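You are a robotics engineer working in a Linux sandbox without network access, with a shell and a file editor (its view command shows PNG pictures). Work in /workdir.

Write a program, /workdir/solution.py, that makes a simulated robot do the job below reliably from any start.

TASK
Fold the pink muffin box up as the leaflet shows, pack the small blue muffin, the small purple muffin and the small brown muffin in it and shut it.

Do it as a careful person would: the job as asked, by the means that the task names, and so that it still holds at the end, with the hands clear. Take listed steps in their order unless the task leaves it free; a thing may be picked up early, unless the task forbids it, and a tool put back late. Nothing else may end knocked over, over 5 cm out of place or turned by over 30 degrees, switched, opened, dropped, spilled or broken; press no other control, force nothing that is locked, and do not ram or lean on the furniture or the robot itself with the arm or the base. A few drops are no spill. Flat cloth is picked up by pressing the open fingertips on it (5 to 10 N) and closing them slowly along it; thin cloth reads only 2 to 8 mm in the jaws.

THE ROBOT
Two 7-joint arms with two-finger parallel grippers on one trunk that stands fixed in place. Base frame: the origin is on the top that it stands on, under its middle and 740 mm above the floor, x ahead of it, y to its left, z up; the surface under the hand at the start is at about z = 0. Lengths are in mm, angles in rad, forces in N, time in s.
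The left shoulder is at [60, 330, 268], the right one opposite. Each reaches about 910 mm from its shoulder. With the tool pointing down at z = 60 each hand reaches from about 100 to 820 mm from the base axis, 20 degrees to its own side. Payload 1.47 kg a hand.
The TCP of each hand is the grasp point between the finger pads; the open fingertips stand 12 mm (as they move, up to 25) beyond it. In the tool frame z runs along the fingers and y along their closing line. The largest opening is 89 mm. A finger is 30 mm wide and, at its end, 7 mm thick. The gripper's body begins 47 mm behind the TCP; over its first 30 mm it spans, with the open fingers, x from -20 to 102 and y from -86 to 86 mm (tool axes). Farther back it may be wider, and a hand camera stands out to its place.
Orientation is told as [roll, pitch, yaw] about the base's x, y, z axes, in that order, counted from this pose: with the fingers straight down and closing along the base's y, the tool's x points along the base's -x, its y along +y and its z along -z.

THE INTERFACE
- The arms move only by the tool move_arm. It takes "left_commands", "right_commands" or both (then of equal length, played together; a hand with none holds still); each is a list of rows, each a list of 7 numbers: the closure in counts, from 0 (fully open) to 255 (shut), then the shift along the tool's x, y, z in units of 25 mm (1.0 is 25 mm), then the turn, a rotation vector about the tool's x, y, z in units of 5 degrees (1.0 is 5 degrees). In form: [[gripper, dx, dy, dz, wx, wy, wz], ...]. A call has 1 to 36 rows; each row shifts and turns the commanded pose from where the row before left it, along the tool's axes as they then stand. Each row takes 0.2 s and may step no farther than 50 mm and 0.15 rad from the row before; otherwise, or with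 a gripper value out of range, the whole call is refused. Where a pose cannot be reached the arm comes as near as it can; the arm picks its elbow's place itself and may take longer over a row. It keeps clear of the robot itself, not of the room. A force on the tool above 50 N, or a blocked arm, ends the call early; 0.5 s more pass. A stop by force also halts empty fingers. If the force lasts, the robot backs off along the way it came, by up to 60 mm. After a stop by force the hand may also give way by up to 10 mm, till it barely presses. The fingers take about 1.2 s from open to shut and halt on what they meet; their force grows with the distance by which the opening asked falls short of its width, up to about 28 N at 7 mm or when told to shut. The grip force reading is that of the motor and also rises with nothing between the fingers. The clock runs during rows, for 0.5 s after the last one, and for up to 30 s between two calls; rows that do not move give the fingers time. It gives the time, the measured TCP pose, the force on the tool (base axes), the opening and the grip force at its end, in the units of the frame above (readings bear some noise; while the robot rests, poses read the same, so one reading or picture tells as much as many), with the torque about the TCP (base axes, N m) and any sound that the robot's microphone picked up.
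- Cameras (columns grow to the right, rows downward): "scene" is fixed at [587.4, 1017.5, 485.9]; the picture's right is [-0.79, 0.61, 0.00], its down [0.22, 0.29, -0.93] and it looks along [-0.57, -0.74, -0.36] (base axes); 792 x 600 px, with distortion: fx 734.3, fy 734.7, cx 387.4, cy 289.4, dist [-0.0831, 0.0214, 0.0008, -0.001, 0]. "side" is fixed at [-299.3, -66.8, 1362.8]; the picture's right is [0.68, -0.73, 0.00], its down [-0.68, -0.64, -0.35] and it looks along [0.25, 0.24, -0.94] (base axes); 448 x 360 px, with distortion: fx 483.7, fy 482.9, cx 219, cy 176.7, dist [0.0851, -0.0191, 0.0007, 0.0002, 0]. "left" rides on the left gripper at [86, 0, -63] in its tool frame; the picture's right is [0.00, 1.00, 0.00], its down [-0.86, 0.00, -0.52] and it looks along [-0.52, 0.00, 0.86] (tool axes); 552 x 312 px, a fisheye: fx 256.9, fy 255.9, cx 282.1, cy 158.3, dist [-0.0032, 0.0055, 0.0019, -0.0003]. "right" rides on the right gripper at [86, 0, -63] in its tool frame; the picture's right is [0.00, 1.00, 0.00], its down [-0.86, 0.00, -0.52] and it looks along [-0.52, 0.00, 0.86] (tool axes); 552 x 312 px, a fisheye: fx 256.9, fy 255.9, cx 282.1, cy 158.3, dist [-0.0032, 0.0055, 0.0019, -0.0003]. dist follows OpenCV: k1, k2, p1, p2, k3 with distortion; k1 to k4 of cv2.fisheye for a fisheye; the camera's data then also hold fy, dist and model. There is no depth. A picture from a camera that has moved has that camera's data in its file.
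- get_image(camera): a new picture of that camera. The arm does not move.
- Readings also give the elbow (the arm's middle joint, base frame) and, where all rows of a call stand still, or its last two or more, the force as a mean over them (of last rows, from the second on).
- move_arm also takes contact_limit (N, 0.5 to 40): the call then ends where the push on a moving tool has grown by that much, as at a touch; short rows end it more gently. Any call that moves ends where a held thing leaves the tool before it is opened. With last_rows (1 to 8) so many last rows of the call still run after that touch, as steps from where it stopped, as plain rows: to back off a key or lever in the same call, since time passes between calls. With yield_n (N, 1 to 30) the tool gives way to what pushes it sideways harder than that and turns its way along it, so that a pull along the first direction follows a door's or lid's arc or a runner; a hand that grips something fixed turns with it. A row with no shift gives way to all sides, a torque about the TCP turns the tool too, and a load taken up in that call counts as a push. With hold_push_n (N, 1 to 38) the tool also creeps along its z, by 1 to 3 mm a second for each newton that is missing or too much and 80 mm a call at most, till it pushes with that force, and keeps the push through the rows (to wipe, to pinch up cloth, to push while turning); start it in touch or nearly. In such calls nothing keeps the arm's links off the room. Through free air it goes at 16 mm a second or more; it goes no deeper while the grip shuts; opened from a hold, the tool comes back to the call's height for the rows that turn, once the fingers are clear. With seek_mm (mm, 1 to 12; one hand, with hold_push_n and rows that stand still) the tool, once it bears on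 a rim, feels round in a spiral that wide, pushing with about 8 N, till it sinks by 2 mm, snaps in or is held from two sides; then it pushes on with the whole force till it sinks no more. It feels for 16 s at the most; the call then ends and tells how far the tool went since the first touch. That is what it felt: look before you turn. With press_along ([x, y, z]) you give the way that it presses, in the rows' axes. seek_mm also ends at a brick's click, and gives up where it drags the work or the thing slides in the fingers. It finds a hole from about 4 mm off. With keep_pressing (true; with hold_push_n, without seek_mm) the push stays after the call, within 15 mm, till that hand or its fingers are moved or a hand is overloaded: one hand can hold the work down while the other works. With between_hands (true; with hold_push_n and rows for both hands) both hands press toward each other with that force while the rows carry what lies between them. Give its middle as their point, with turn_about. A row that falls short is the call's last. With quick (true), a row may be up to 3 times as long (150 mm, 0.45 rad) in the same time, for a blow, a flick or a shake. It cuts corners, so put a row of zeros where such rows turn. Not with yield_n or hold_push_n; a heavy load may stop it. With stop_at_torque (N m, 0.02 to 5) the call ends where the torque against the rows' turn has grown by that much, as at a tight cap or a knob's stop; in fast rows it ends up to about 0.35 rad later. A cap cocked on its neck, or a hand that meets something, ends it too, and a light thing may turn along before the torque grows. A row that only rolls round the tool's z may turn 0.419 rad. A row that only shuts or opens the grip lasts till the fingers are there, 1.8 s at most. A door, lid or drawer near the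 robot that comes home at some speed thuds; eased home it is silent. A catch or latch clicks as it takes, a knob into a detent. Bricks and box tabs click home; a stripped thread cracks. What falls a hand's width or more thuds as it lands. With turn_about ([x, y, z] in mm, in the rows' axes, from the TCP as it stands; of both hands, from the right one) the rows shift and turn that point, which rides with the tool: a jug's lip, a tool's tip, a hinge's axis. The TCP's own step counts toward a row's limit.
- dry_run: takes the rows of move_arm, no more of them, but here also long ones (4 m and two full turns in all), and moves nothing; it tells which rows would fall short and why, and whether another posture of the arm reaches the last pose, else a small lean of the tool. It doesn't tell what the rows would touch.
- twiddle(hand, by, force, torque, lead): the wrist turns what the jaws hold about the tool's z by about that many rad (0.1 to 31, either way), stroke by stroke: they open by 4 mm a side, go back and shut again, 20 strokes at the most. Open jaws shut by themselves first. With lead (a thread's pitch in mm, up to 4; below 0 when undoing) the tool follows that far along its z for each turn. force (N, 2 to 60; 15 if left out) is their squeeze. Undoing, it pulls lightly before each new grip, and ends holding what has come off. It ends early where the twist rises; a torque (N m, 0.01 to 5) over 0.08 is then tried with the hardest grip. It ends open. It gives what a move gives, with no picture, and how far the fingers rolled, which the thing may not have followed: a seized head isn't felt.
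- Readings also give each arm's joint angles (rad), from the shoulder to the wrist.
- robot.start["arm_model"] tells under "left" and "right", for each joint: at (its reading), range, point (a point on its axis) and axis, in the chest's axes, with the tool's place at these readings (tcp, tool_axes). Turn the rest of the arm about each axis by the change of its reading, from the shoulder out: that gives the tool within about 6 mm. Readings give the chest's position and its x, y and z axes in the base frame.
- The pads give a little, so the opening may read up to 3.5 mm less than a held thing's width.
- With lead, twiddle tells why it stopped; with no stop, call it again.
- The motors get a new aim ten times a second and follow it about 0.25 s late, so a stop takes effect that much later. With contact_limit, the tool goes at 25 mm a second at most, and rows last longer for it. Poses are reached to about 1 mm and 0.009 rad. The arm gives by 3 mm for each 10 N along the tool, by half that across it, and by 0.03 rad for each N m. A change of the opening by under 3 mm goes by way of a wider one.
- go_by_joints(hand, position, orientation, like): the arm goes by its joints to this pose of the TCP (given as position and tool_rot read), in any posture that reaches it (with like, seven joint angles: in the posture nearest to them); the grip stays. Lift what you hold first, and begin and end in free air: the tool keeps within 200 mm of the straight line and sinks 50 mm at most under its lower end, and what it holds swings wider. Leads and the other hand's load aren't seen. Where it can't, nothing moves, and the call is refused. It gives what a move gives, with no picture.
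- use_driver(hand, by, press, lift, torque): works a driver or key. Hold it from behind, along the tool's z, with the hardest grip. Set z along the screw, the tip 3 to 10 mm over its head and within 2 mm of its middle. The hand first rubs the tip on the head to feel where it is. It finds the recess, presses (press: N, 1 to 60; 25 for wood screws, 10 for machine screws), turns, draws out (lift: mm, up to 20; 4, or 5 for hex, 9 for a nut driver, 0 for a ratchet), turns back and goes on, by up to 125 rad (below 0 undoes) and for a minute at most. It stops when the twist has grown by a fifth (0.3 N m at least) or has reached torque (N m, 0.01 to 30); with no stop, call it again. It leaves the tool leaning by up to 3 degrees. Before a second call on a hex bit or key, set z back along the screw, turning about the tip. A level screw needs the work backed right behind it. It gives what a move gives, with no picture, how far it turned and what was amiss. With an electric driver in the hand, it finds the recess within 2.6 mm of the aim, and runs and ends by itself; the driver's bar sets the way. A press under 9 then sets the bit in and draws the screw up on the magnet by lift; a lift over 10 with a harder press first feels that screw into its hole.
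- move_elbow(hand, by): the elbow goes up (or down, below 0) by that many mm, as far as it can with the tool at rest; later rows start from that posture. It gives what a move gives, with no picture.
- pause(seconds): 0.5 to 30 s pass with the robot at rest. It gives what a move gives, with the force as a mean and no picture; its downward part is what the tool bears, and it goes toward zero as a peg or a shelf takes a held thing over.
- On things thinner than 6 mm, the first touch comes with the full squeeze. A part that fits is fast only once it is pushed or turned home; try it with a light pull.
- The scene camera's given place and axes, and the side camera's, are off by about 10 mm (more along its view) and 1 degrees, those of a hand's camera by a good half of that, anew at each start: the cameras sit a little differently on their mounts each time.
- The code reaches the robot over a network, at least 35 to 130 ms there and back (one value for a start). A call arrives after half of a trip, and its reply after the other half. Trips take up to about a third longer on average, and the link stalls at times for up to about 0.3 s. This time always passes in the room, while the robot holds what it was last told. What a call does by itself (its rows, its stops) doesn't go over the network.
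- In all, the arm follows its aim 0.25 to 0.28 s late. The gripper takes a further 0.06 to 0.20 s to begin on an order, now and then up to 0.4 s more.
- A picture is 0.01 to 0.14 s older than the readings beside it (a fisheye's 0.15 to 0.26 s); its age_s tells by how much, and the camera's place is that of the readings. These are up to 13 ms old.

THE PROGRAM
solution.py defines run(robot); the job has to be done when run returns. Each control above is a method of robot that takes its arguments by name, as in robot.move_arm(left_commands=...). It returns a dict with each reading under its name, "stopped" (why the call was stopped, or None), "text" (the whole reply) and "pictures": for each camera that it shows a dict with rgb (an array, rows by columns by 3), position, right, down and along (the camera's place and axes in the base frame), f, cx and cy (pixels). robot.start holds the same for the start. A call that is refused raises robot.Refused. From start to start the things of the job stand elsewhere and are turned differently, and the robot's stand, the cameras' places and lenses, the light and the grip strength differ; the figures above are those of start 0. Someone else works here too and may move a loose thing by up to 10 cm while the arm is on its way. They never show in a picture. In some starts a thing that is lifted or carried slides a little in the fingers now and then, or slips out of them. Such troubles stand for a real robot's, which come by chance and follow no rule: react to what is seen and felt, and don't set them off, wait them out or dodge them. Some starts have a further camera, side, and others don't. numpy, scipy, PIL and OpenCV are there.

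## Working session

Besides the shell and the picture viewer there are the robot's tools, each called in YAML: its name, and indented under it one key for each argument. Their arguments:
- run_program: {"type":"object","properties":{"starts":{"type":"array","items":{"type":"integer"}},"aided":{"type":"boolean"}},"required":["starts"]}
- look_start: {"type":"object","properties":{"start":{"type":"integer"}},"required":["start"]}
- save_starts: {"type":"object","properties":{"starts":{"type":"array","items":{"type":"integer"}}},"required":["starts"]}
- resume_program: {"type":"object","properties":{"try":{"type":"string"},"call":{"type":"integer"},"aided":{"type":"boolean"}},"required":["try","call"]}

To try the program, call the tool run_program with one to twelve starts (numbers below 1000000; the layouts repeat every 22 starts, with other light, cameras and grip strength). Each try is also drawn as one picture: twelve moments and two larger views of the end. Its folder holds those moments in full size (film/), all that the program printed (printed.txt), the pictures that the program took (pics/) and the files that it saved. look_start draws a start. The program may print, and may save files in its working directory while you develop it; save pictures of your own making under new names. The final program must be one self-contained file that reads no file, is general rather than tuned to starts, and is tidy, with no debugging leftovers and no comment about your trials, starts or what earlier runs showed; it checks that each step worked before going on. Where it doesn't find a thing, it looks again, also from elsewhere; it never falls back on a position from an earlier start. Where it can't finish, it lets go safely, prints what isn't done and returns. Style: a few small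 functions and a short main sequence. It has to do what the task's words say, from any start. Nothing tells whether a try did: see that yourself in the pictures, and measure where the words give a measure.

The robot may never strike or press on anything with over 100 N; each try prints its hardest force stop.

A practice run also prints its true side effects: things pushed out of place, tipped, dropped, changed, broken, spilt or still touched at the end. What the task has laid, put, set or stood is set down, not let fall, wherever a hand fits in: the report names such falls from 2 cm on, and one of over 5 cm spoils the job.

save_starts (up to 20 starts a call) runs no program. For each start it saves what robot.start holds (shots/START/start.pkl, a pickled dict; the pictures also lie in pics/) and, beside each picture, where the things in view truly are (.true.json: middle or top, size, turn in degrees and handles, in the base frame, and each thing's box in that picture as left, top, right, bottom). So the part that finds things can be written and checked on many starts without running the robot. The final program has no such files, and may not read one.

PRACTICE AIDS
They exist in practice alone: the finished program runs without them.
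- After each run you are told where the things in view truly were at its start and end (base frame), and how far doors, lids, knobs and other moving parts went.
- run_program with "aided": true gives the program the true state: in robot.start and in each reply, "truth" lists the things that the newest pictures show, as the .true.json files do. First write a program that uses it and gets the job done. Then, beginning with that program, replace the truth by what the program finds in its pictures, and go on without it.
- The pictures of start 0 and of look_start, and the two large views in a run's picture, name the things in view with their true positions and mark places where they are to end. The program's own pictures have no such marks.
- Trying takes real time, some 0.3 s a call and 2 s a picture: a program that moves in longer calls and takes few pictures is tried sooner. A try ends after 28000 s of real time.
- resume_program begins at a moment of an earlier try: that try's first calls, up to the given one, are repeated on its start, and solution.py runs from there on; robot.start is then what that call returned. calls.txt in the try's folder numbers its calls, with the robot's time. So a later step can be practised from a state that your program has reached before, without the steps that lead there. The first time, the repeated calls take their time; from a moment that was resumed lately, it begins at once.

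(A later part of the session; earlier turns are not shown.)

run_program:
  starts: [5000,5001,5002,5003,5005,5006,5007,5009,5010,5012,5019,5021]

```text
start 5000: the program ran to its end; ended at 824 s after 471 calls; force stops 0; side effects: none; picture: runs/069_start5000/film.png
truly, at the start (base frame, mm): pink muffin box middle [152.0, 137.0, 2.0], turned -164.0 degrees; small blue muffin middle [105.0, 538.0, 21.0], turned 73.0 degrees; pink muffin box inside top [152.0, 136.0, 3.0], turned -164.0 degrees; small purple muffin middle [191.0, 520.0, 21.0], turned 143.0 degrees; small brown muffin middle [273.0, 487.0, 21.0], turned -147.0 degrees; box leaflet middle [423.0, 119.0, 133.0], turned -77.0 degrees; pink muffin box left back ear middle [279.0, 62.0, 2.0], turned to 0.0 degrees (shut 90.0, open 0.0); pink muffin box left lid wing middle [297.0, -42.0, 2.0], turned to 0.0 degrees (shut 90.0, open 0.0); pink muffin box left side middle [250.0, 165.0, 2.0], turned to -0.0 degrees (shut 90.0, open 0.0); folded blue t-shirt middle [292.0, 871.0, 31.0], turned -89.0 degrees; long platter middle [190.0, 516.0, 6.0], turned -107.0 degrees; folded navy t-shirt middle [295.0, 875.0, 10.0], turned -91.0 degrees; pink muffin box back wall middle [181.0, 34.0, 2.0], turned to -0.0 degrees (shut 90.0, open 0.0); pink muffin box lid middle [208.0, -64.0, 2.0], turned to 0.0 degrees (shut 90.0, open 0.0); pink muffin box left front ear middle [221.0, 268.0, 2.0], turned to -0.0 degrees (shut 90.0, open 0.0); pink muffin box lid flap middle [235.0, -158.0, 2.0], turned to 0.0 degrees (shut 90.0, open 0.0)
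truly, at the end (base frame, mm): pink muffin box middle [196.0, 194.0, 2.0], turned 178.0 degrees; pink muffin box inside top [195.0, 192.0, 3.0], turned 178.0 degrees; small purple muffin middle [162.0, 216.0, 20.0], turned 80.0 degrees; small brown muffin middle [192.0, 161.0, 20.0], turned 85.0 degrees; box leaflet middle [433.0, 118.0, 133.0], turned -77.0 degrees; pink muffin box left back ear middle [241.0, 114.0, 27.0], turned to 89.5 degrees (shut 90.0, open 0.0); pink muffin box lid middle [195.0, 187.0, 51.0], turned to 93.7 degrees (shut 90.0, open 0.0); pink muffin box back wall middle [193.0, 111.0, 27.0], turned to 87.6 degrees (shut 90.0, open 0.0); pink muffin box left lid wing middle [267.0, 187.0, 31.0], turned to 91.3 degrees (shut 90.0, open 0.0); pink muffin box left side middle [272.0, 192.0, 27.0], turned to 89.7 degrees (shut 90.0, open 0.0); pink muffin box right back ear middle [145.0, 117.0, 27.0], turned to 89.5 degrees (shut 90.0, open 0.0); pink muffin box wall top middle [198.0, 272.0, 53.0], turned to 85.5 degrees (shut 90.0, open 0.0); pink muffin box right lid wing middle [124.0, 192.0, 31.0], turned to 90.9 degrees (shut 90.0, open 0.0); pink muffin box left front ear middle [245.0, 271.0, 27.0], turned to 89.6 degrees (shut 90.0, open 0.0); pink muffin box right side middle [119.0, 196.0, 27.0], turned to 89.5 degrees (shut 90.0, open 0.0); pink muffin box lid flap middle [198.0, 264.0, 28.0], turned to 86.0 degrees (shut 90.0, open 0.0)
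truly, parts that move: pink muffin box left back ear turns from 90 (shut) to 0 (open) degrees: 0 at the start, -68.8 to 169.8 on the way, 89.5 at the end; pink muffin box left lid wing turns from 90 (shut) to 0 (open) degrees: 0 at the start, 0 to 168.7 on the way, 91.3 at the end; pink muffin box left side turns from 90 (shut) to 0 (open) degrees: -0 at the start, -0 to 158.9 on the way, 89.7 at the end; pink muffin box back wall turns from 90 (shut) to 0 (open) degrees: -0 at the start, -0.7 to 90.5 on the way, 87.6 at the end; pink muffin box lid turns from 90 (shut) to 0 (open) degrees: 0 at the start, -0.8 to 93.8 on the way, 93.7 at the end; pink muffin box left front ear turns from 90 (shut) to 0 (open) degrees: -0 at the start, -68.8 to 169.7 on the way, 89.6 at the end; pink muffin box lid flap turns from 90 (shut) to 0 (open) degrees: 0 at the start, 0 to 130.4 on the way, 86 at the end; pink muffin box inner wall turns from 90 (shut) to 0 (open) degrees: 0 at the start, 0 to 154.8 on the way, 93.6 at the end
The box is folded, packed and shut.

start 5001: the program ran to its end; ended at 928 s after 502 calls; force stops 0; side effects: none; picture: runs/069_start5001/film.png
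truly, at the start (base frame, mm): pink muffin box middle [161.0, -194.0, 2.0], turned 180.0 degrees; small blue muffin middle [365.0, 224.0, 21.0], turned -65.0 degrees; pink muffin box inside top [161.0, -195.0, 3.0], turned 180.0 degrees; small purple muffin middle [289.0, 179.0, 21.0], turned 5.0 degrees; small brown muffin middle [205.0, 150.0, 21.0], turned 75.0 degrees; box leaflet middle [403.0, -168.0, 133.0], turned -93.0 degrees; long platter middle [287.0, 183.0, 6.0], turned 115.0 degrees; pink muffin box left front ear middle [263.0, -86.0, 2.0], turned to -0.0 degrees (shut 90.0, open 0.0); pink muffin box left side middle [263.0, -194.0, 2.0], turned to -0.0 degrees (shut 90.0, open 0.0); pink muffin box front wall middle [161.0, -86.0, 2.0], turned to -0.0 degrees (shut 90.0, open 0.0); pink muffin box wall top middle [161.0, -58.0, 2.0], turned to -0.0 degrees (shut 90.0, open 0.0); pink muffin box inner wall middle [161.0, -29.0, 2.0], turned to 0.0 degrees (shut 90.0, open 0.0); pink muffin box left back ear middle [263.0, -301.0, 2.0], turned to 0.0 degrees (shut 90.0, open 0.0); folded blue t-shirt middle [292.0, 571.0, 31.0], turned -89.0 degrees
truly, at the end (base frame, mm): pink muffin box middle [210.0, -63.0, 2.0], turned 180.0 degrees; small blue muffin middle [209.0, -98.0, 20.0], turned -136.0 degrees; pink muffin box inside top [210.0, -65.0, 3.0], turned 180.0 degrees; small purple muffin middle [178.0, -41.0, 20.0], turned 25.0 degrees; small brown muffin middle [239.0, -40.0, 20.0], turned 96.0 degrees; box leaflet middle [414.0, -170.0, 133.0], turned -93.0 degrees; pink muffin box lid middle [210.0, -70.0, 51.0], turned to 93.5 degrees (shut 90.0, open 0.0); pink muffin box left lid wing middle [282.0, -68.0, 31.0], turned to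 90.4 degrees (shut 90.0, open 0.0); pink muffin box left back ear middle [258.0, -142.0, 27.0], turned to 89.5 degrees (shut 90.0, open 0.0); pink muffin box left side middle [286.0, -63.0, 27.0], turned to 90.0 degrees (shut 90.0, open 0.0); pink muffin box back wall middle [210.0, -146.0, 27.0], turned to 87.6 degrees (shut 90.0, open 0.0); pink muffin box wall top middle [210.0, 15.0, 53.0], turned to 87.3 degrees (shut 90.0, open 0.0); pink muffin box left front ear middle [257.0, 15.0, 27.0], turned to 89.6 degrees (shut 90.0, open 0.0); pink muffin box lid flap middle [210.0, 7.0, 29.0], turned to 86.2 degrees (shut 90.0, open 0.0); pink muffin box inner wall middle [210.0, 11.0, 28.0], turned to 91.8 degrees (shut 90.0, open 0.0); pink muffin box right lid wing middle [139.0, -67.0, 31.0], turned to 92.1 degrees (shut 90.0, open 0.0)
truly, parts that move: pink muffin box left front ear turns from 90 (shut) to 0 (open) degrees: -0 at the start, -75.3 to 169.6 on the way, 89.6 at the end; pink muffin box left side turns from 90 (shut) to 0 (open) degrees: -0 at the start, -0 to 160.1 on the way, 90 at the end; pink muffin box front wall turns from 90 (shut) to 0 (open) degrees: -0 at the start, -0.2 to 90.6 on the way, 89.4 at the end; pink muffin box wall top turns from 90 (shut) to 0 (open) degrees: -0 at the start, -0.8 to 89.8 on the way, 87.3 at the end; pink muffin box inner wall turns from 90 (shut) to 0 (open) degrees: 0 at the start, 0 to 154.8 on the way, 91.8 at the end; pink muffin box left back ear turns from 90 (shut) to 0 (open) degrees: 0 at the start, -75.3 to 169.6 on the way, 89.5 at the end; pink muffin box right front ear turns from 90 (shut) to 0 (open) degrees: -0 at the start, -73.4 to 171.3 on the way, 89.6 at the end; pink muffin box back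 wall turns from 90 (shut) to 0 (open) degrees: -0 at the start, -1.4 to 90.5 on the way, 87.6 at the end
The box is folded, packed and shut.

start 5002: the program ran to its end; ended at 921 s after 525 calls; force stops 0; side effects: none; picture: runs/069_start5002/film.png
truly, at the start (base frame, mm): pink muffin box middle [129.0, -174.0, 2.0], turned -179.0 degrees; small blue muffin middle [192.0, 174.0, 21.0], turned 109.0 degrees; pink muffin box inside top [129.0, -176.0, 3.0], turned -179.0 degrees; small purple muffin middle [273.0, 210.0, 21.0], turned 179.0 degrees; small brown muffin middle [359.0, 231.0, 21.0], turned -111.0 degrees; folded blue t-shirt middle [292.0, 571.0, 31.0], turned -89.0 degrees; box leaflet middle [419.0, -168.0, 133.0], turned -85.0 degrees; folded navy t-shirt middle [295.0, 575.0, 10.0], turned -91.0 degrees; pink muffin box left front ear middle [230.0, -65.0, 2.0], turned to -0.0 degrees (shut 90.0, open 0.0); pink muffin box left side middle [232.0, -173.0, 2.0], turned to -0.0 degrees (shut 90.0, open 0.0); pink muffin box front wall middle [128.0, -67.0, 2.0], turned to -0.0 degrees (shut 90.0, open 0.0); pink muffin box wall top middle [127.0, -38.0, 2.0], turned to -0.0 degrees (shut 90.0, open 0.0); pink muffin box inner wall middle [127.0, -10.0, 2.0], turned to 0.0 degrees (shut 90.0, open 0.0); pink muffin box left back ear middle [233.0, -280.0, 2.0], turned to 0.0 degrees (shut 90.0, open 0.0); long platter middle [274.0, 206.0, 6.0], turned -71.0 degrees
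truly, at the end (base frame, mm): pink muffin box middle [219.0, -8.0, 2.0], turned 179.0 degrees; small blue muffin middle [248.0, 16.0, 20.0], turned 128.0 degrees; pink muffin box inside top [219.0, -9.0, 3.0], turned 179.0 degrees; small purple muffin middle [185.0, 16.0, 20.0], turned -162.0 degrees; small brown muffin middle [221.0, -37.0, 20.0], turned 177.0 degrees; box leaflet middle [426.0, -167.0, 133.0], turned -86.0 degrees; pink muffin box left back ear middle [266.0, -87.0, 27.0], turned to 89.5 degrees (shut 90.0, open 0.0); pink muffin box lid middle [219.0, -15.0, 50.0], turned to 93.9 degrees (shut 90.0, open 0.0); pink muffin box back wall middle [218.0, -90.0, 27.0], turned to 87.6 degrees (shut 90.0, open 0.0); pink muffin box left lid wing middle [290.0, -13.0, 31.0], turned to 92.9 degrees (shut 90.0, open 0.0); pink muffin box left side middle [296.0, -8.0, 27.0], turned to 89.8 degrees (shut 90.0, open 0.0); pink muffin box right back ear middle [170.0, -85.0, 27.0], turned to 89.9 degrees (shut 90.0, open 0.0); pink muffin box wall top middle [220.0, 71.0, 53.0], turned to 86.0 degrees (shut 90.0, open 0.0); pink muffin box right lid wing middle [147.0, -11.0, 31.0], turned to 90.4 degrees (shut 90.0, open 0.0); long platter middle [274.0, 206.0, 6.0], turned -71.0 degrees; pink muffin box right side middle [142.0, -7.0, 27.0], turned to 89.5 degrees (shut 90.0, open 0.0)
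truly, parts that move: pink muffin box left front ear turns from 90 (shut) to 0 (open) degrees: -0 at the start, -71.6 to 170.3 on the way, 89.6 at the end; pink muffin box left side turns from 90 (shut) to 0 (open) degrees: -0 at the start, -0 to 159.1 on the way, 89.8 at the end; pink muffin box front wall turns from 90 (shut) to 0 (open) degrees: -0 at the start, -0.2 to 90.6 on the way, 89.5 at the end; pink muffin box wall top turns from 90 (shut) to 0 (open) degrees: -0 at the start, -0.3 to 89.4 on the way, 86 at the end; pink muffin box inner wall turns from 90 (shut) to 0 (open) degrees: 0 at the start, 0 to 154.8 on the way, 93.2 at the end; pink muffin box left back ear turns from 90 (shut) to 0 (open) degrees: 0 at the start, -71.6 to 170.6 on the way, 89.5 at the end; pink muffin box right front ear turns from 90 (shut) to 0 (open) degrees: -0 at the start, -75.4 to 170.2 on the way, 89.6 at the end; pink muffin box left lid wing turns from 90 (shut) to 0 (open) degrees: 0 at the start, 0 to 172 on the way, 92.9 at the end
The box is folded, packed and shut.

start 5003: the program ran to its end; ended at 809 s after 456 calls; force stops 0; side effects: none; picture: runs/069_start5003/film.png
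truly, at the start (base frame, mm): pink muffin box middle [138.0, 141.0, 2.0], turned 174.0 degrees; small blue muffin middle [52.0, 567.0, 21.0], turned 79.0 degrees; pink muffin box inside top [138.0, 139.0, 3.0], turned 174.0 degrees; small purple muffin middle [139.0, 557.0, 21.0], turned 149.0 degrees; small brown muffin middle [224.0, 533.0, 21.0], turned -141.0 degrees; box leaflet middle [416.0, 230.0, 133.0], turned -96.0 degrees; pink muffin box left back ear middle [228.0, 24.0, 2.0], turned to 0.0 degrees (shut 90.0, open 0.0); pink muffin box left side middle [240.0, 130.0, 2.0], turned to -0.0 degrees (shut 90.0, open 0.0); long platter middle [139.0, 553.0, 6.0], turned -101.0 degrees; pink muffin box left lid wing middle [206.0, -80.0, 2.0], turned to 0.0 degrees (shut 90.0, open 0.0); pink muffin box left front ear middle [251.0, 237.0, 2.0], turned to -0.0 degrees (shut 90.0, open 0.0); folded blue t-shirt middle [292.0, 871.0, 31.0], turned -89.0 degrees; pink muffin box back wall middle [126.0, 34.0, 2.0], turned to -0.0 degrees (shut 90.0, open 0.0); folded navy t-shirt middle [295.0, 875.0, 10.0], turned -91.0 degrees; pink muffin box lid middle [115.0, -67.0, 2.0], turned to 0.0 degrees (shut 90.0, open 0.0); pink muffin box front wall middle [149.0, 248.0, 2.0], turned to -0.0 degrees (shut 90.0, open 0.0)
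truly, at the end (base frame, mm): pink muffin box middle [198.0, 191.0, 2.0], turned 180.0 degrees; small blue muffin middle [233.0, 213.0, 20.0], turned -12.0 degrees; pink muffin box inside top [198.0, 189.0, 3.0], turned 180.0 degrees; small purple muffin middle [168.0, 214.0, 20.0], turned 70.0 degrees; box leaflet middle [409.0, 232.0, 133.0], turned -95.0 degrees; pink muffin box lid middle [198.0, 184.0, 51.0], turned to 93.7 degrees (shut 90.0, open 0.0); pink muffin box left lid wing middle [269.0, 186.0, 31.0], turned to 91.8 degrees (shut 90.0, open 0.0); pink muffin box left side middle [274.0, 191.0, 27.0], turned to 89.8 degrees (shut 90.0, open 0.0); pink muffin box wall top middle [198.0, 269.0, 53.0], turned to 85.0 degrees (shut 90.0, open 0.0); pink muffin box left back ear middle [246.0, 112.0, 27.0], turned to 89.5 degrees (shut 90.0, open 0.0); pink muffin box back wall middle [198.0, 108.0, 27.0], turned to 87.6 degrees (shut 90.0, open 0.0); pink muffin box left front ear middle [245.0, 269.0, 27.0], turned to 89.6 degrees (shut 90.0, open 0.0); pink muffin box lid flap middle [198.0, 261.0, 28.0], turned to 86.0 degrees (shut 90.0, open 0.0); pink muffin box inner wall middle [198.0, 265.0, 28.0], turned to 94.1 degrees (shut 90.0, open 0.0); pink muffin box front wall middle [198.0, 272.0, 27.0], turned to 89.5 degrees (shut 90.0, open 0.0); pink muffin box right lid wing middle [126.0, 186.0, 31.0], turned to 91.5 degrees (shut 90.0, open 0.0)
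truly, parts that move: pink muffin box left back ear turns from 90 (shut) to 0 (open) degrees: 0 at the start, -72.5 to 170 on the way, 89.5 at the end; pink muffin box left side turns from 90 (shut) to 0 (open) degrees: -0 at the start, -0 to 159.5 on the way, 89.8 at the end; pink muffin box left lid wing turns from 90 (shut) to 0 (open) degrees: 0 at the start, 0 to 172 on the way, 91.8 at the end; pink muffin box left front ear turns from 90 (shut) to 0 (open) degrees: -0 at the start, -72.5 to 170.8 on the way, 89.6 at the end; pink muffin box back wall turns from 90 (shut) to 0 (open) degrees: -0 at the start, -0.7 to 90.5 on the way, 87.6 at the end; pink muffin box lid turns from 90 (shut) to 0 (open) degrees: 0 at the start, -0.7 to 93.8 on the way, 93.7 at the end; pink muffin box front wall turns from 90 (shut) to 0 (open) degrees: -0 at the start, -0.2 to 90.6 on the way, 89.5 at the end; pink muffin box inner wall turns from 90 (shut) to 0 (open) degrees: 0 at the start, 0 to 154.8 on the way, 94.1 at the end
The box is folded, packed and shut.

start 5005: the program ran to its end; ended at 828 s after 452 calls; force stops 0; side effects: none; picture: runs/069_start5005/film.png
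truly, at the start (base frame, mm): pink muffin box middle [169.0, 106.0, 2.0], turned -174.0 degrees; small blue muffin middle [245.0, 535.0, 21.0], turned -98.0 degrees; pink muffin box inside top [169.0, 105.0, 3.0], turned -174.0 degrees; small purple muffin middle [157.0, 540.0, 21.0], turned -28.0 degrees; small brown muffin middle [71.0, 560.0, 21.0], turned 42.0 degrees; box leaflet middle [428.0, 69.0, 133.0], turned -81.0 degrees; pink muffin box left back ear middle [282.0, 12.0, 2.0], turned to 0.0 degrees (shut 90.0, open 0.0); pink muffin box left side middle [270.0, 118.0, 2.0], turned to -0.0 degrees (shut 90.0, open 0.0); pink muffin box left lid wing middle [284.0, -94.0, 2.0], turned to 0.0 degrees (shut 90.0, open 0.0); pink muffin box back wall middle [181.0, 0.0, 2.0], turned to -0.0 degrees (shut 90.0, open 0.0); pink muffin box left front ear middle [258.0, 225.0, 2.0], turned to -0.0 degrees (shut 90.0, open 0.0); long platter middle [158.0, 544.0, 6.0], turned 82.0 degrees; pink muffin box lid middle [192.0, -101.0, 2.0], turned to 0.0 degrees (shut 90.0, open 0.0); folded blue t-shirt middle [292.0, 871.0, 31.0], turned -89.0 degrees; folded navy t-shirt middle [295.0, 875.0, 10.0], turned -91.0 degrees; pink muffin box front wall middle [157.0, 213.0, 2.0], turned to -0.0 degrees (shut 90.0, open 0.0)
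truly, at the end (base frame, mm): pink muffin box middle [200.0, 201.0, 2.0], turned 177.0 degrees; pink muffin box inside top [200.0, 200.0, 3.0], turned 177.0 degrees; small purple muffin middle [171.0, 226.0, 20.0], turned -98.0 degrees; small brown muffin middle [231.0, 223.0, 20.0], turned -49.0 degrees; box leaflet middle [430.0, 72.0, 133.0], turned -80.0 degrees; pink muffin box left back ear middle [244.0, 120.0, 27.0], turned to 89.5 degrees (shut 90.0, open 0.0); pink muffin box back wall middle [196.0, 119.0, 27.0], turned to 87.6 degrees (shut 90.0, open 0.0); pink muffin box lid middle [200.0, 194.0, 51.0], turned to 93.5 degrees (shut 90.0, open 0.0); pink muffin box left lid wing middle [272.0, 193.0, 31.0], turned to 89.7 degrees (shut 90.0, open 0.0); pink muffin box left side middle [277.0, 197.0, 27.0], turned to 89.9 degrees (shut 90.0, open 0.0); pink muffin box right back ear middle [148.0, 126.0, 27.0], turned to 89.4 degrees (shut 90.0, open 0.0); pink muffin box right lid wing middle [129.0, 201.0, 31.0], turned to 92.2 degrees (shut 90.0, open 0.0); pink muffin box wall top middle [204.0, 280.0, 53.0], turned to 85.5 degrees (shut 90.0, open 0.0); pink muffin box right side middle [124.0, 205.0, 27.0], turned to 89.4 degrees (shut 90.0, open 0.0); pink muffin box left front ear middle [252.0, 277.0, 27.0], turned to 89.6 degrees (shut 90.0, open 0.0); pink muffin box lid flap middle [204.0, 271.0, 29.0], turned to 86.3 degrees (shut 90.0, open 0.0)
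truly, parts that move: pink muffin box left back ear turns from 90 (shut) to 0 (open) degrees: 0 at the start, -72.2 to 169 on the way, 89.5 at the end; pink muffin box left side turns from 90 (shut) to 0 (open) degrees: -0 at the start, -0 to 159.4 on the way, 89.9 at the end; pink muffin box left lid wing turns from 90 (shut) to 0 (open) degrees: 0 at the start, 0 to 167.6 on the way, 89.7 at the end; pink muffin box back wall turns from 90 (shut) to 0 (open) degrees: -0 at the start, -0.6 to 90.5 on the way, 87.6 at the end; pink muffin box left front ear turns from 90 (shut) to 0 (open) degrees: -0 at the start, -72.3 to 170.7 on the way, 89.6 at the end; pink muffin box lid turns from 90 (shut) to 0 (open) degrees: 0 at the start, -0.7 to 93.5 on the way, 93.5 at the end; pink muffin box front wall turns from 90 (shut) to 0 (open) degrees: -0 at the start, -0.2 to 90.6 on the way, 89.5 at the end; pink muffin box inner wall turns from 90 (shut) to 0 (open) degrees: 0 at the start, 0 to 154.8 on the way, 93.7 at the end
The box is folded, packed and shut.

start 5006: the program ran to its end; ended at 872 s after 492 calls; force stops 0; side effects: none; picture: runs/069_start5006/film.png
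truly, at the start (base frame, mm): pink muffin box middle [170.0, -159.0, 2.0], turned 169.0 degrees; small blue muffin middle [365.0, 186.0, 21.0], turned -72.0 degrees; pink muffin box inside top [169.0, -161.0, 3.0], turned 169.0 degrees; small purple muffin middle [284.0, 152.0, 21.0], turned -2.0 degrees; small brown muffin middle [197.0, 133.0, 21.0], turned 68.0 degrees; box leaflet middle [418.0, -223.0, 133.0], turned -100.0 degrees; long platter middle [282.0, 156.0, 6.0], turned 108.0 degrees; pink muffin box left side middle [270.0, -180.0, 2.0], turned to -0.0 degrees (shut 90.0, open 0.0); pink muffin box left front ear middle [291.0, -74.0, 2.0], turned to -0.0 degrees (shut 90.0, open 0.0); pink muffin box left back ear middle [249.0, -284.0, 2.0], turned to 0.0 degrees (shut 90.0, open 0.0); pink muffin box front wall middle [191.0, -54.0, 2.0], turned to -0.0 degrees (shut 90.0, open 0.0); pink muffin box wall top middle [197.0, -26.0, 2.0], turned to -0.0 degrees (shut 90.0, open 0.0); pink muffin box back wall middle [149.0, -265.0, 2.0], turned to -0.0 degrees (shut 90.0, open 0.0); pink muffin box inner wall middle [202.0, 2.0, 2.0], turned to 0.0 degrees (shut 90.0, open 0.0); pink muffin box left lid wing middle [218.0, -386.0, 2.0], turned to 0.0 degrees (shut 90.0, open 0.0); pink muffin box right side middle [70.0, -139.0, 2.0], turned to -0.0 degrees (shut 90.0, open 0.0)
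truly, at the end (base frame, mm): pink muffin box middle [190.0, -56.0, 2.0], turned 176.0 degrees; small blue muffin middle [189.0, -89.0, 20.0], turned -147.0 degrees; pink muffin box inside top [189.0, -58.0, 3.0], turned 176.0 degrees; small purple muffin middle [162.0, -32.0, 20.0], turned 12.0 degrees; small brown muffin middle [217.0, -37.0, 20.0], turned 83.0 degrees; box leaflet middle [417.0, -224.0, 133.0], turned -98.0 degrees; pink muffin box lid middle [189.0, -63.0, 51.0], turned to 93.7 degrees (shut 90.0, open 0.0); pink muffin box left back ear middle [232.0, -138.0, 27.0], turned to 89.7 degrees (shut 90.0, open 0.0); pink muffin box left lid wing middle [261.0, -65.0, 31.0], turned to 90.1 degrees (shut 90.0, open 0.0); pink muffin box left side middle [266.0, -61.0, 27.0], turned to 89.8 degrees (shut 90.0, open 0.0); pink muffin box back wall middle [184.0, -139.0, 27.0], turned to 87.8 degrees (shut 90.0, open 0.0); pink muffin box wall top middle [195.0, 22.0, 53.0], turned to 86.4 degrees (shut 90.0, open 0.0); pink muffin box right back ear middle [136.0, -130.0, 27.0], turned to 91.2 degrees (shut 90.0, open 0.0); pink muffin box left front ear middle [242.0, 19.0, 27.0], turned to 89.6 degrees (shut 90.0, open 0.0); pink muffin box inner wall middle [195.0, 18.0, 28.0], turned to 92.8 degrees (shut 90.0, open 0.0); pink muffin box right lid wing middle [119.0, -56.0, 31.0], turned to 93.8 degrees (shut 90.0, open 0.0)
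truly, parts that move: pink muffin box left side turns from 90 (shut) to 0 (open) degrees: -0 at the start, -0 to 159.4 on the way, 89.8 at the end; pink muffin box left front ear turns from 90 (shut) to 0 (open) degrees: -0 at the start, -72.4 to 170.5 on the way, 89.6 at the end; pink muffin box left back ear turns from 90 (shut) to 0 (open) degrees: 0 at the start, -72.4 to 168.4 on the way, 89.7 at the end; pink muffin box front wall turns from 90 (shut) to 0 (open) degrees: -0 at the start, -0.2 to 90.6 on the way, 89.5 at the end; pink muffin box wall top turns from 90 (shut) to 0 (open) degrees: -0 at the start, -0.3 to 89.4 on the way, 86.4 at the end; pink muffin box back wall turns from 90 (shut) to 0 (open) degrees: -0 at the start, -1.4 to 90.5 on the way, 87.8 at the end; pink muffin box inner wall turns from 90 (shut) to 0 (open) degrees: 0 at the start, 0 to 154.8 on the way, 92.8 at the end; pink muffin box left lid wing turns from 90 (shut) to 0 (open) degrees: 0 at the start, 0 to 168.8 on the way, 90.1 at the end
The box is folded, packed and shut.

start 5007: the program ran to its end; ended at 830 s after 471 calls; force stops 0; side effects: none; picture: runs/069_start5007/film.png
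truly, at the start (base frame, mm): pink muffin box middle [144.0, 139.0, 2.0], turned 172.0 degrees; small blue muffin middle [68.0, 481.0, 21.0], turned 110.0 degrees; pink muffin box inside top [144.0, 137.0, 3.0], turned 172.0 degrees; small purple muffin middle [148.0, 519.0, 21.0], turned -180.0 degrees; small brown muffin middle [233.0, 542.0, 21.0], turned -110.0 degrees; box leaflet middle [384.0, 42.0, 133.0], turned -89.0 degrees; pink muffin box left back ear middle [230.0, 19.0, 2.0], turned to 0.0 degrees (shut 90.0, open 0.0); pink muffin box left side middle [245.0, 124.0, 2.0], turned to -0.0 degrees (shut 90.0, open 0.0); folded blue t-shirt middle [292.0, 871.0, 31.0], turned -89.0 degrees; long platter middle [149.0, 516.0, 6.0], turned -70.0 degrees; pink muffin box left lid wing middle [204.0, -85.0, 2.0], turned to 0.0 degrees (shut 90.0, open 0.0); pink muffin box left front ear middle [261.0, 231.0, 2.0], turned to -0.0 degrees (shut 90.0, open 0.0); folded navy t-shirt middle [295.0, 875.0, 10.0], turned -91.0 degrees; pink muffin box back wall middle [129.0, 33.0, 2.0], turned to -0.0 degrees (shut 90.0, open 0.0); pink muffin box lid middle [114.0, -68.0, 2.0], turned to 0.0 degrees (shut 90.0, open 0.0); pink muffin box front wall middle [160.0, 245.0, 2.0], turned to -0.0 degrees (shut 90.0, open 0.0)
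truly, at the end (base frame, mm): pink muffin box middle [202.0, 193.0, 2.0], turned 179.0 degrees; small blue muffin middle [230.0, 217.0, 20.0], turned 22.0 degrees; pink muffin box inside top [202.0, 191.0, 3.0], turned 179.0 degrees; box leaflet middle [402.0, 32.0, 133.0], turned -88.0 degrees; pink muffin box left back ear middle [248.0, 114.0, 27.0], turned to 89.5 degrees (shut 90.0, open 0.0); pink muffin box back wall middle [200.0, 111.0, 27.0], turned to 87.6 degrees (shut 90.0, open 0.0); pink muffin box lid middle [201.0, 186.0, 51.0], turned to 93.3 degrees (shut 90.0, open 0.0); pink muffin box left lid wing middle [273.0, 188.0, 32.0], turned to 92.1 degrees (shut 90.0, open 0.0); pink muffin box right back ear middle [152.0, 116.0, 27.0], turned to 89.5 degrees (shut 90.0, open 0.0); pink muffin box left side middle [278.0, 192.0, 27.0], turned to 90.0 degrees (shut 90.0, open 0.0); pink muffin box right lid wing middle [130.0, 190.0, 32.0], turned to 92.8 degrees (shut 90.0, open 0.0); pink muffin box wall top middle [203.0, 272.0, 53.0], turned to 85.5 degrees (shut 90.0, open 0.0); pink muffin box right side middle [125.0, 194.0, 27.0], turned to 89.4 degrees (shut 90.0, open 0.0); pink muffin box left front ear middle [250.0, 271.0, 27.0], turned to 89.6 degrees (shut 90.0, open 0.0); pink muffin box lid flap middle [203.0, 263.0, 29.0], turned to 86.4 degrees (shut 90.0, open 0.0); pink muffin box inner wall middle [203.0, 268.0, 28.0], turned to 93.7 degrees (shut 90.0, open 0.0)
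truly, parts that move: pink muffin box left back ear turns from 90 (shut) to 0 (open) degrees: 0 at the start, -73.9 to 169.4 on the way, 89.5 at the end; pink muffin box left side turns from 90 (shut) to 0 (open) degrees: -0 at the start, -0 to 159.8 on the way, 90 at the end; pink muffin box left lid wing turns from 90 (shut) to 0 (open) degrees: 0 at the start, 0 to 170.9 on the way, 92.1 at the end; pink muffin box left front ear turns from 90 (shut) to 0 (open) degrees: -0 at the start, -73.9 to 170 on the way, 89.6 at the end; pink muffin box back wall turns from 90 (shut) to 0 (open) degrees: -0 at the start, -0.3 to 90.5 on the way, 87.6 at the end; pink muffin box lid turns from 90 (shut) to 0 (open) degrees: 0 at the start, -0.6 to 93.4 on the way, 93.3 at the end; pink muffin box front wall turns from 90 (shut) to 0 (open) degrees: -0 at the start, -0.2 to 90.5 on the way, 89.5 at the end; pink muffin box inner wall turns from 90 (shut) to 0 (open) degrees: 0 at the start, 0 to 154.8 on the way, 93.7 at the end
The box is folded, packed and shut.

start 5009: the program ran to its end; ended at 912 s after 513 calls; force stops 1, the hardest at 50 N; side effects: none; picture: runs/069_start5009/film.png
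truly, at the start (base frame, mm): pink muffin box middle [144.0, -157.0, 2.0], turned 177.0 degrees; small blue muffin middle [239.0, 170.0, 21.0], turned 163.0 degrees; pink muffin box inside top [144.0, -159.0, 3.0], turned 177.0 degrees; small purple muffin middle [256.0, 257.0, 21.0], turned -127.0 degrees; small brown muffin middle [289.0, 339.0, 21.0], turned -57.0 degrees; box leaflet middle [408.0, -190.0, 133.0], turned -91.0 degrees; long platter middle [260.0, 256.0, 6.0], turned -17.0 degrees; pink muffin box left front ear middle [252.0, -55.0, 2.0], turned to -0.0 degrees (shut 90.0, open 0.0); pink muffin box left side middle [246.0, -162.0, 2.0], turned to -0.0 degrees (shut 90.0, open 0.0); pink muffin box left back ear middle [241.0, -269.0, 2.0], turned to 0.0 degrees (shut 90.0, open 0.0); pink muffin box front wall middle [150.0, -50.0, 2.0], turned to -0.0 degrees (shut 90.0, open 0.0); pink muffin box wall top middle [151.0, -21.0, 2.0], turned to -0.0 degrees (shut 90.0, open 0.0); pink muffin box inner wall middle [153.0, 7.0, 2.0], turned to 0.0 degrees (shut 90.0, open 0.0); pink muffin box back wall middle [139.0, -264.0, 2.0], turned to -0.0 degrees (shut 90.0, open 0.0)
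truly, at the end (base frame, mm): pink muffin box middle [228.0, -31.0, 2.0], turned 179.0 degrees; small blue muffin middle [228.0, -67.0, 20.0], turned 93.0 degrees; pink muffin box inside top [228.0, -33.0, 3.0], turned 179.0 degrees; small purple muffin middle [257.0, -10.0, 20.0], turned -107.0 degrees; small brown muffin middle [192.0, -9.0, 20.0], turned -61.0 degrees; box leaflet middle [423.0, -192.0, 133.0], turned -91.0 degrees; pink muffin box lid middle [228.0, -38.0, 50.0], turned to 94.2 degrees (shut 90.0, open 0.0); pink muffin box left back ear middle [274.0, -111.0, 27.0], turned to 89.5 degrees (shut 90.0, open 0.0); pink muffin box back wall middle [226.0, -114.0, 27.0], turned to 87.6 degrees (shut 90.0, open 0.0); pink muffin box left lid wing middle [299.0, -37.0, 30.0], turned to 92.8 degrees (shut 90.0, open 0.0); pink muffin box left side middle [305.0, -33.0, 27.0], turned to 90.0 degrees (shut 90.0, open 0.0); pink muffin box wall top middle [230.0, 47.0, 53.0], turned to 87.6 degrees (shut 90.0, open 0.0); long platter middle [260.0, 256.0, 6.0], turned -17.0 degrees; pink muffin box right lid wing middle [157.0, -34.0, 30.0], turned to 92.1 degrees (shut 90.0, open 0.0); pink muffin box right side middle [152.0, -30.0, 27.0], turned to 89.6 degrees (shut 90.0, open 0.0); pink muffin box left front ear middle [277.0, 46.0, 27.0], turned to 89.6 degrees (shut 90.0, open 0.0)
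truly, parts that move: pink muffin box left front ear turns from 90 (shut) to 0 (open) degrees: -0 at the start, -72.2 to 170 on the way, 89.6 at the end; pink muffin box left side turns from 90 (shut) to 0 (open) degrees: -0 at the start, -0 to 159.2 on the way, 90 at the end; pink muffin box left back ear turns from 90 (shut) to 0 (open) degrees: 0 at the start, -72.2 to 168.9 on the way, 89.5 at the end; pink muffin box front wall turns from 90 (shut) to 0 (open) degrees: -0 at the start, -0.2 to 90.5 on the way, 89.4 at the end; pink muffin box wall top turns from 90 (shut) to 0 (open) degrees: -0 at the start, -0.3 to 91 on the way, 87.6 at the end; pink muffin box inner wall turns from 90 (shut) to 0 (open) degrees: 0 at the start, 0 to 154.8 on the way, 91.6 at the end; pink muffin box back wall turns from 90 (shut) to 0 (open) degrees: -0 at the start, -1.1 to 90.5 on the way, 87.6 at the end; pink muffin box right front ear turns from 90 (shut) to 0 (open) degrees: -0 at the start, -74.6 to 170.3 on the way, 89.6 at the end
Again: an ear catches on the blank
Again: the right hand was stopped in row 7 (left hand): the force on the tool passed its limit at 50 N (the readings are from after the stop); the commanded pose is now the measured one
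The box is folded, packed and shut.

start 5010: the simulator could not run this start; take another

start 5012: the program ran to its end; ended at 879 s after 489 calls; force stops 0; side effects: none; picture: runs/069_start5012/film.png
truly, at the start (base frame, mm): pink muffin box middle [134.0, 132.0, 2.0], turned 175.0 degrees; small blue muffin middle [105.0, 541.0, 21.0], turned 77.0 degrees; pink muffin box inside top [134.0, 130.0, 3.0], turned 175.0 degrees; small purple muffin middle [193.0, 529.0, 21.0], turned 147.0 degrees; small brown muffin middle [277.0, 502.0, 21.0], turned -143.0 degrees; box leaflet middle [386.0, 162.0, 133.0], turned -89.0 degrees; pink muffin box left back ear middle [226.0, 17.0, 2.0], turned to 0.0 degrees (shut 90.0, open 0.0); pink muffin box left side middle [236.0, 123.0, 2.0], turned to -0.0 degrees (shut 90.0, open 0.0); pink muffin box left lid wing middle [206.0, -88.0, 2.0], turned to 0.0 degrees (shut 90.0, open 0.0); folded blue t-shirt middle [292.0, 871.0, 31.0], turned -89.0 degrees; pink muffin box left front ear middle [245.0, 230.0, 2.0], turned to -0.0 degrees (shut 90.0, open 0.0); long platter middle [192.0, 525.0, 6.0], turned -103.0 degrees; folded navy t-shirt middle [295.0, 875.0, 10.0], turned -91.0 degrees; pink muffin box back wall middle [124.0, 25.0, 2.0], turned to -0.0 degrees (shut 90.0, open 0.0); pink muffin box lid middle [115.0, -76.0, 2.0], turned to 0.0 degrees (shut 90.0, open 0.0)
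truly, at the end (base frame, mm): pink muffin box middle [197.0, 188.0, 2.0], turned 180.0 degrees; small blue muffin middle [228.0, 212.0, 20.0], turned 0.0 degrees; pink muffin box inside top [197.0, 186.0, 3.0], turned 180.0 degrees; small brown muffin middle [198.0, 159.0, 20.0], turned 89.0 degrees; box leaflet middle [390.0, 166.0, 133.0], turned -89.0 degrees; pink muffin box lid middle [197.0, 181.0, 51.0], turned to 93.7 degrees (shut 90.0, open 0.0); pink muffin box left back ear middle [245.0, 110.0, 27.0], turned to 89.5 degrees (shut 90.0, open 0.0); pink muffin box left lid wing middle [268.0, 184.0, 31.0], turned to 93.4 degrees (shut 90.0, open 0.0); pink muffin box left side middle [274.0, 188.0, 27.0], turned to 89.8 degrees (shut 90.0, open 0.0); pink muffin box back wall middle [197.0, 105.0, 27.0], turned to 87.6 degrees (shut 90.0, open 0.0); pink muffin box wall top middle [197.0, 267.0, 53.0], turned to 85.7 degrees (shut 90.0, open 0.0); pink muffin box left front ear middle [245.0, 266.0, 27.0], turned to 89.6 degrees (shut 90.0, open 0.0); pink muffin box lid flap middle [197.0, 258.0, 28.0], turned to 86.1 degrees (shut 90.0, open 0.0); pink muffin box right lid wing middle [126.0, 184.0, 31.0], turned to 91.8 degrees (shut 90.0, open 0.0); pink muffin box inner wall middle [197.0, 263.0, 28.0], turned to 93.5 degrees (shut 90.0, open 0.0); pink muffin box front wall middle [197.0, 270.0, 27.0], turned to 89.5 degrees (shut 90.0, open 0.0)
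truly, parts that move: pink muffin box left back ear turns from 90 (shut) to 0 (open) degrees: 0 at the start, -76.1 to 169.6 on the way, 89.5 at the end; pink muffin box left side turns from 90 (shut) to 0 (open) degrees: -0 at the start, -0 to 160.4 on the way, 89.8 at the end; pink muffin box left lid wing turns from 90 (shut) to 0 (open) degrees: 0 at the start, 0 to 172 on the way, 93.4 at the end; pink muffin box left front ear turns from 90 (shut) to 0 (open) degrees: -0 at the start, -76.2 to 170.8 on the way, 89.6 at the end; pink muffin box back wall turns from 90 (shut) to 0 (open) degrees: -0 at the start, -0.9 to 90.5 on the way, 87.6 at the end; pink muffin box lid turns from 90 (shut) to 0 (open) degrees: 0 at the start, -0.8 to 93.7 on the way, 93.7 at the end; pink muffin box inner wall turns from 90 (shut) to 0 (open) degrees: 0 at the start, 0 to 154.8 on the way, 93.5 at the end; pink muffin box wall top turns from 90 (shut) to 0 (open) degrees: -0 at the start, -0.4 to 88.9 on the way, 85.7 at the end
The box is folded, packed and shut.

start 5019: the program ran to its end; ended at 900 s after 513 calls; force stops 0; side effects: none; picture: runs/069_start5019/film.png
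truly, at the start (base frame, mm): pink muffin box middle [74.0, -149.0, 2.0], turned 174.0 degrees; small blue muffin middle [98.0, 196.0, 21.0], turned 83.0 degrees; pink muffin box inside top [74.0, -151.0, 3.0], turned 174.0 degrees; small purple muffin middle [187.0, 193.0, 21.0], turned 153.0 degrees; small brown muffin middle [273.0, 174.0, 21.0], turned -137.0 degrees; box leaflet middle [336.0, -176.0, 133.0], turned -89.0 degrees; long platter middle [186.0, 189.0, 6.0], turned -97.0 degrees; pink muffin box left front ear middle [187.0, -53.0, 2.0], turned to -0.0 degrees (shut 90.0, open 0.0); pink muffin box left side middle [176.0, -160.0, 2.0], turned to -0.0 degrees (shut 90.0, open 0.0); folded blue t-shirt middle [242.0, 571.0, 31.0], turned -89.0 degrees; pink muffin box left back ear middle [165.0, -266.0, 2.0], turned to 0.0 degrees (shut 90.0, open 0.0); pink muffin box front wall middle [85.0, -42.0, 2.0], turned to -0.0 degrees (shut 90.0, open 0.0); pink muffin box wall top middle [88.0, -14.0, 2.0], turned to -0.0 degrees (shut 90.0, open 0.0); pink muffin box inner wall middle [91.0, 15.0, 2.0], turned to 0.0 degrees (shut 90.0, open 0.0); folded navy t-shirt middle [245.0, 575.0, 10.0], turned -91.0 degrees
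truly, at the end (base frame, mm): pink muffin box middle [147.0, -33.0, 2.0], turned 178.0 degrees; small blue muffin middle [175.0, -8.0, 20.0], turned 155.0 degrees; pink muffin box inside top [147.0, -34.0, 3.0], turned 178.0 degrees; small purple muffin middle [111.0, -9.0, 20.0], turned -162.0 degrees; small brown muffin middle [146.0, -58.0, 20.0], turned 152.0 degrees; box leaflet middle [347.0, -177.0, 133.0], turned -88.0 degrees; pink muffin box left lid wing middle [218.0, -38.0, 36.0], turned to 92.6 degrees (shut 90.0, open 0.0); pink muffin box left back ear middle [192.0, -113.0, 27.0], turned to 89.4 degrees (shut 90.0, open 0.0); pink muffin box lid middle [146.0, -40.0, 55.0], turned to 90.5 degrees (shut 90.0, open 0.0); pink muffin box left side middle [223.0, -35.0, 27.0], turned to 89.9 degrees (shut 90.0, open 0.0); pink muffin box back wall middle [144.0, -116.0, 27.0], turned to 87.4 degrees (shut 90.0, open 0.0); pink muffin box wall top middle [149.0, 46.0, 53.0], turned to 86.9 degrees (shut 90.0, open 0.0); pink muffin box right back ear middle [96.0, -110.0, 27.0], turned to 89.4 degrees (shut 90.0, open 0.0); pink muffin box left front ear middle [196.0, 44.0, 27.0], turned to 89.6 degrees (shut 90.0, open 0.0); pink muffin box lid flap middle [149.0, 37.0, 37.0], turned to 88.8 degrees (shut 90.0, open 0.0); pink muffin box inner wall middle [149.0, 42.0, 28.0], turned to 92.3 degrees (shut 90.0, open 0.0)
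truly, parts that move: pink muffin box left front ear turns from 90 (shut) to 0 (open) degrees: -0 at the start, -73.5 to 170.1 on the way, 89.6 at the end; pink muffin box left side turns from 90 (shut) to 0 (open) degrees: -0 at the start, -0 to 159.6 on the way, 89.9 at the end; pink muffin box left back ear turns from 90 (shut) to 0 (open) degrees: 0 at the start, -73.5 to 170.6 on the way, 89.4 at the end; pink muffin box front wall turns from 90 (shut) to 0 (open) degrees: -0 at the start, -0.2 to 90.5 on the way, 89.4 at the end; pink muffin box wall top turns from 90 (shut) to 0 (open) degrees: -0 at the start, -1 to 90 on the way, 86.9 at the end; pink muffin box inner wall turns from 90 (shut) to 0 (open) degrees: 0 at the start, 0 to 154.8 on the way, 92.3 at the end; pink muffin box back wall turns from 90 (shut) to 0 (open) degrees: -0 at the start, -1.4 to 90.5 on the way, 87.4 at the end; pink muffin box left lid wing turns from 90 (shut) to 0 (open) degrees: 0 at the start, 0 to 172 on the way, 92.6 at the end
The box is folded, packed and shut.

start 5021: the program ran to its end; ended at 874 s after 491 calls; force stops 0; side effects: none; picture: runs/069_start5021/film.png
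truly, at the start (base frame, mm): pink muffin box middle [133.0, -162.0, 2.0], turned 178.0 degrees; small blue muffin middle [69.0, 122.0, 21.0], turned 97.0 degrees; pink muffin box inside top [133.0, -163.0, 3.0], turned 178.0 degrees; small purple muffin middle [156.0, 140.0, 21.0], turned 167.0 degrees; small brown muffin middle [244.0, 142.0, 21.0], turned -123.0 degrees; box leaflet middle [411.0, -202.0, 133.0], turned -91.0 degrees; pink muffin box left side middle [235.0, -164.0, 2.0], turned to -0.0 degrees (shut 90.0, open 0.0); pink muffin box left front ear middle [238.0, -57.0, 2.0], turned to -0.0 degrees (shut 90.0, open 0.0); pink muffin box left back ear middle [232.0, -271.0, 2.0], turned to 0.0 degrees (shut 90.0, open 0.0); long platter middle [156.0, 136.0, 6.0], turned -83.0 degrees; pink muffin box front wall middle [136.0, -54.0, 2.0], turned to -0.0 degrees (shut 90.0, open 0.0); pink muffin box wall top middle [137.0, -25.0, 2.0], turned to -0.0 degrees (shut 90.0, open 0.0); pink muffin box inner wall middle [138.0, 3.0, 2.0], turned to 0.0 degrees (shut 90.0, open 0.0); folded blue t-shirt middle [292.0, 571.0, 31.0], turned -89.0 degrees; pink muffin box back wall middle [130.0, -269.0, 2.0], turned to -0.0 degrees (shut 90.0, open 0.0); pink muffin box left lid wing middle [219.0, -376.0, 2.0], turned to 0.0 degrees (shut 90.0, open 0.0)
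truly, at the end (base frame, mm): pink muffin box middle [214.0, -79.0, 2.0], turned 180.0 degrees; small blue muffin middle [242.0, -55.0, 20.0], turned 117.0 degrees; pink muffin box inside top [214.0, -81.0, 3.0], turned 180.0 degrees; small purple muffin middle [179.0, -54.0, 20.0], turned -174.0 degrees; small brown muffin middle [211.0, -112.0, 20.0], turned 168.0 degrees; box leaflet middle [414.0, -202.0, 133.0], turned -92.0 degrees; pink muffin box lid middle [214.0, -86.0, 50.0], turned to 94.4 degrees (shut 90.0, open 0.0); pink muffin box left back ear middle [261.0, -158.0, 27.0], turned to 89.5 degrees (shut 90.0, open 0.0); pink muffin box left lid wing middle [285.0, -84.0, 30.0], turned to 92.9 degrees (shut 90.0, open 0.0); pink muffin box left side middle [290.0, -80.0, 27.0], turned to 90.4 degrees (shut 90.0, open 0.0); pink muffin box back wall middle [214.0, -162.0, 27.0], turned to 87.7 degrees (shut 90.0, open 0.0); pink muffin box wall top middle [214.0, -1.0, 53.0], turned to 86.8 degrees (shut 90.0, open 0.0); pink muffin box left front ear middle [261.0, -1.0, 27.0], turned to 89.6 degrees (shut 90.0, open 0.0); pink muffin box inner wall middle [214.0, -5.0, 28.0], turned to 92.4 degrees (shut 90.0, open 0.0); pink muffin box front wall middle [214.0, 3.0, 27.0], turned to 89.4 degrees (shut 90.0, open 0.0); pink muffin box right side middle [137.0, -79.0, 27.0], turned to 89.6 degrees (shut 90.0, open 0.0)
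truly, parts that move: pink muffin box left side turns from 90 (shut) to 0 (open) degrees: -0 at the start, -0 to 160.9 on the way, 90.4 at the end; pink muffin box left front ear turns from 90 (shut) to 0 (open) degrees: -0 at the start, -78.2 to 169.2 on the way, 89.6 at the end; pink muffin box left back ear turns from 90 (shut) to 0 (open) degrees: 0 at the start, -78.1 to 169.7 on the way, 89.5 at the end; pink muffin box front wall turns from 90 (shut) to 0 (open) degrees: -0 at the start, -0.2 to 90.6 on the way, 89.4 at the end; pink muffin box wall top turns from 90 (shut) to 0 (open) degrees: -0 at the start, -0.5 to 89.5 on the way, 86.8 at the end; pink muffin box inner wall turns from 90 (shut) to 0 (open) degrees: 0 at the start, 0 to 154.8 on the way, 92.4 at the end; pink muffin box back wall turns from 90 (shut) to 0 (open) degrees: -0 at the start, -1.4 to 90.5 on the way, 87.7 at the end; pink muffin box left lid wing turns from 90 (shut) to 0 (open) degrees: 0 at the start, 0 to 172 on the way, 92.9 at the end
The box is folded, packed and shut.
```

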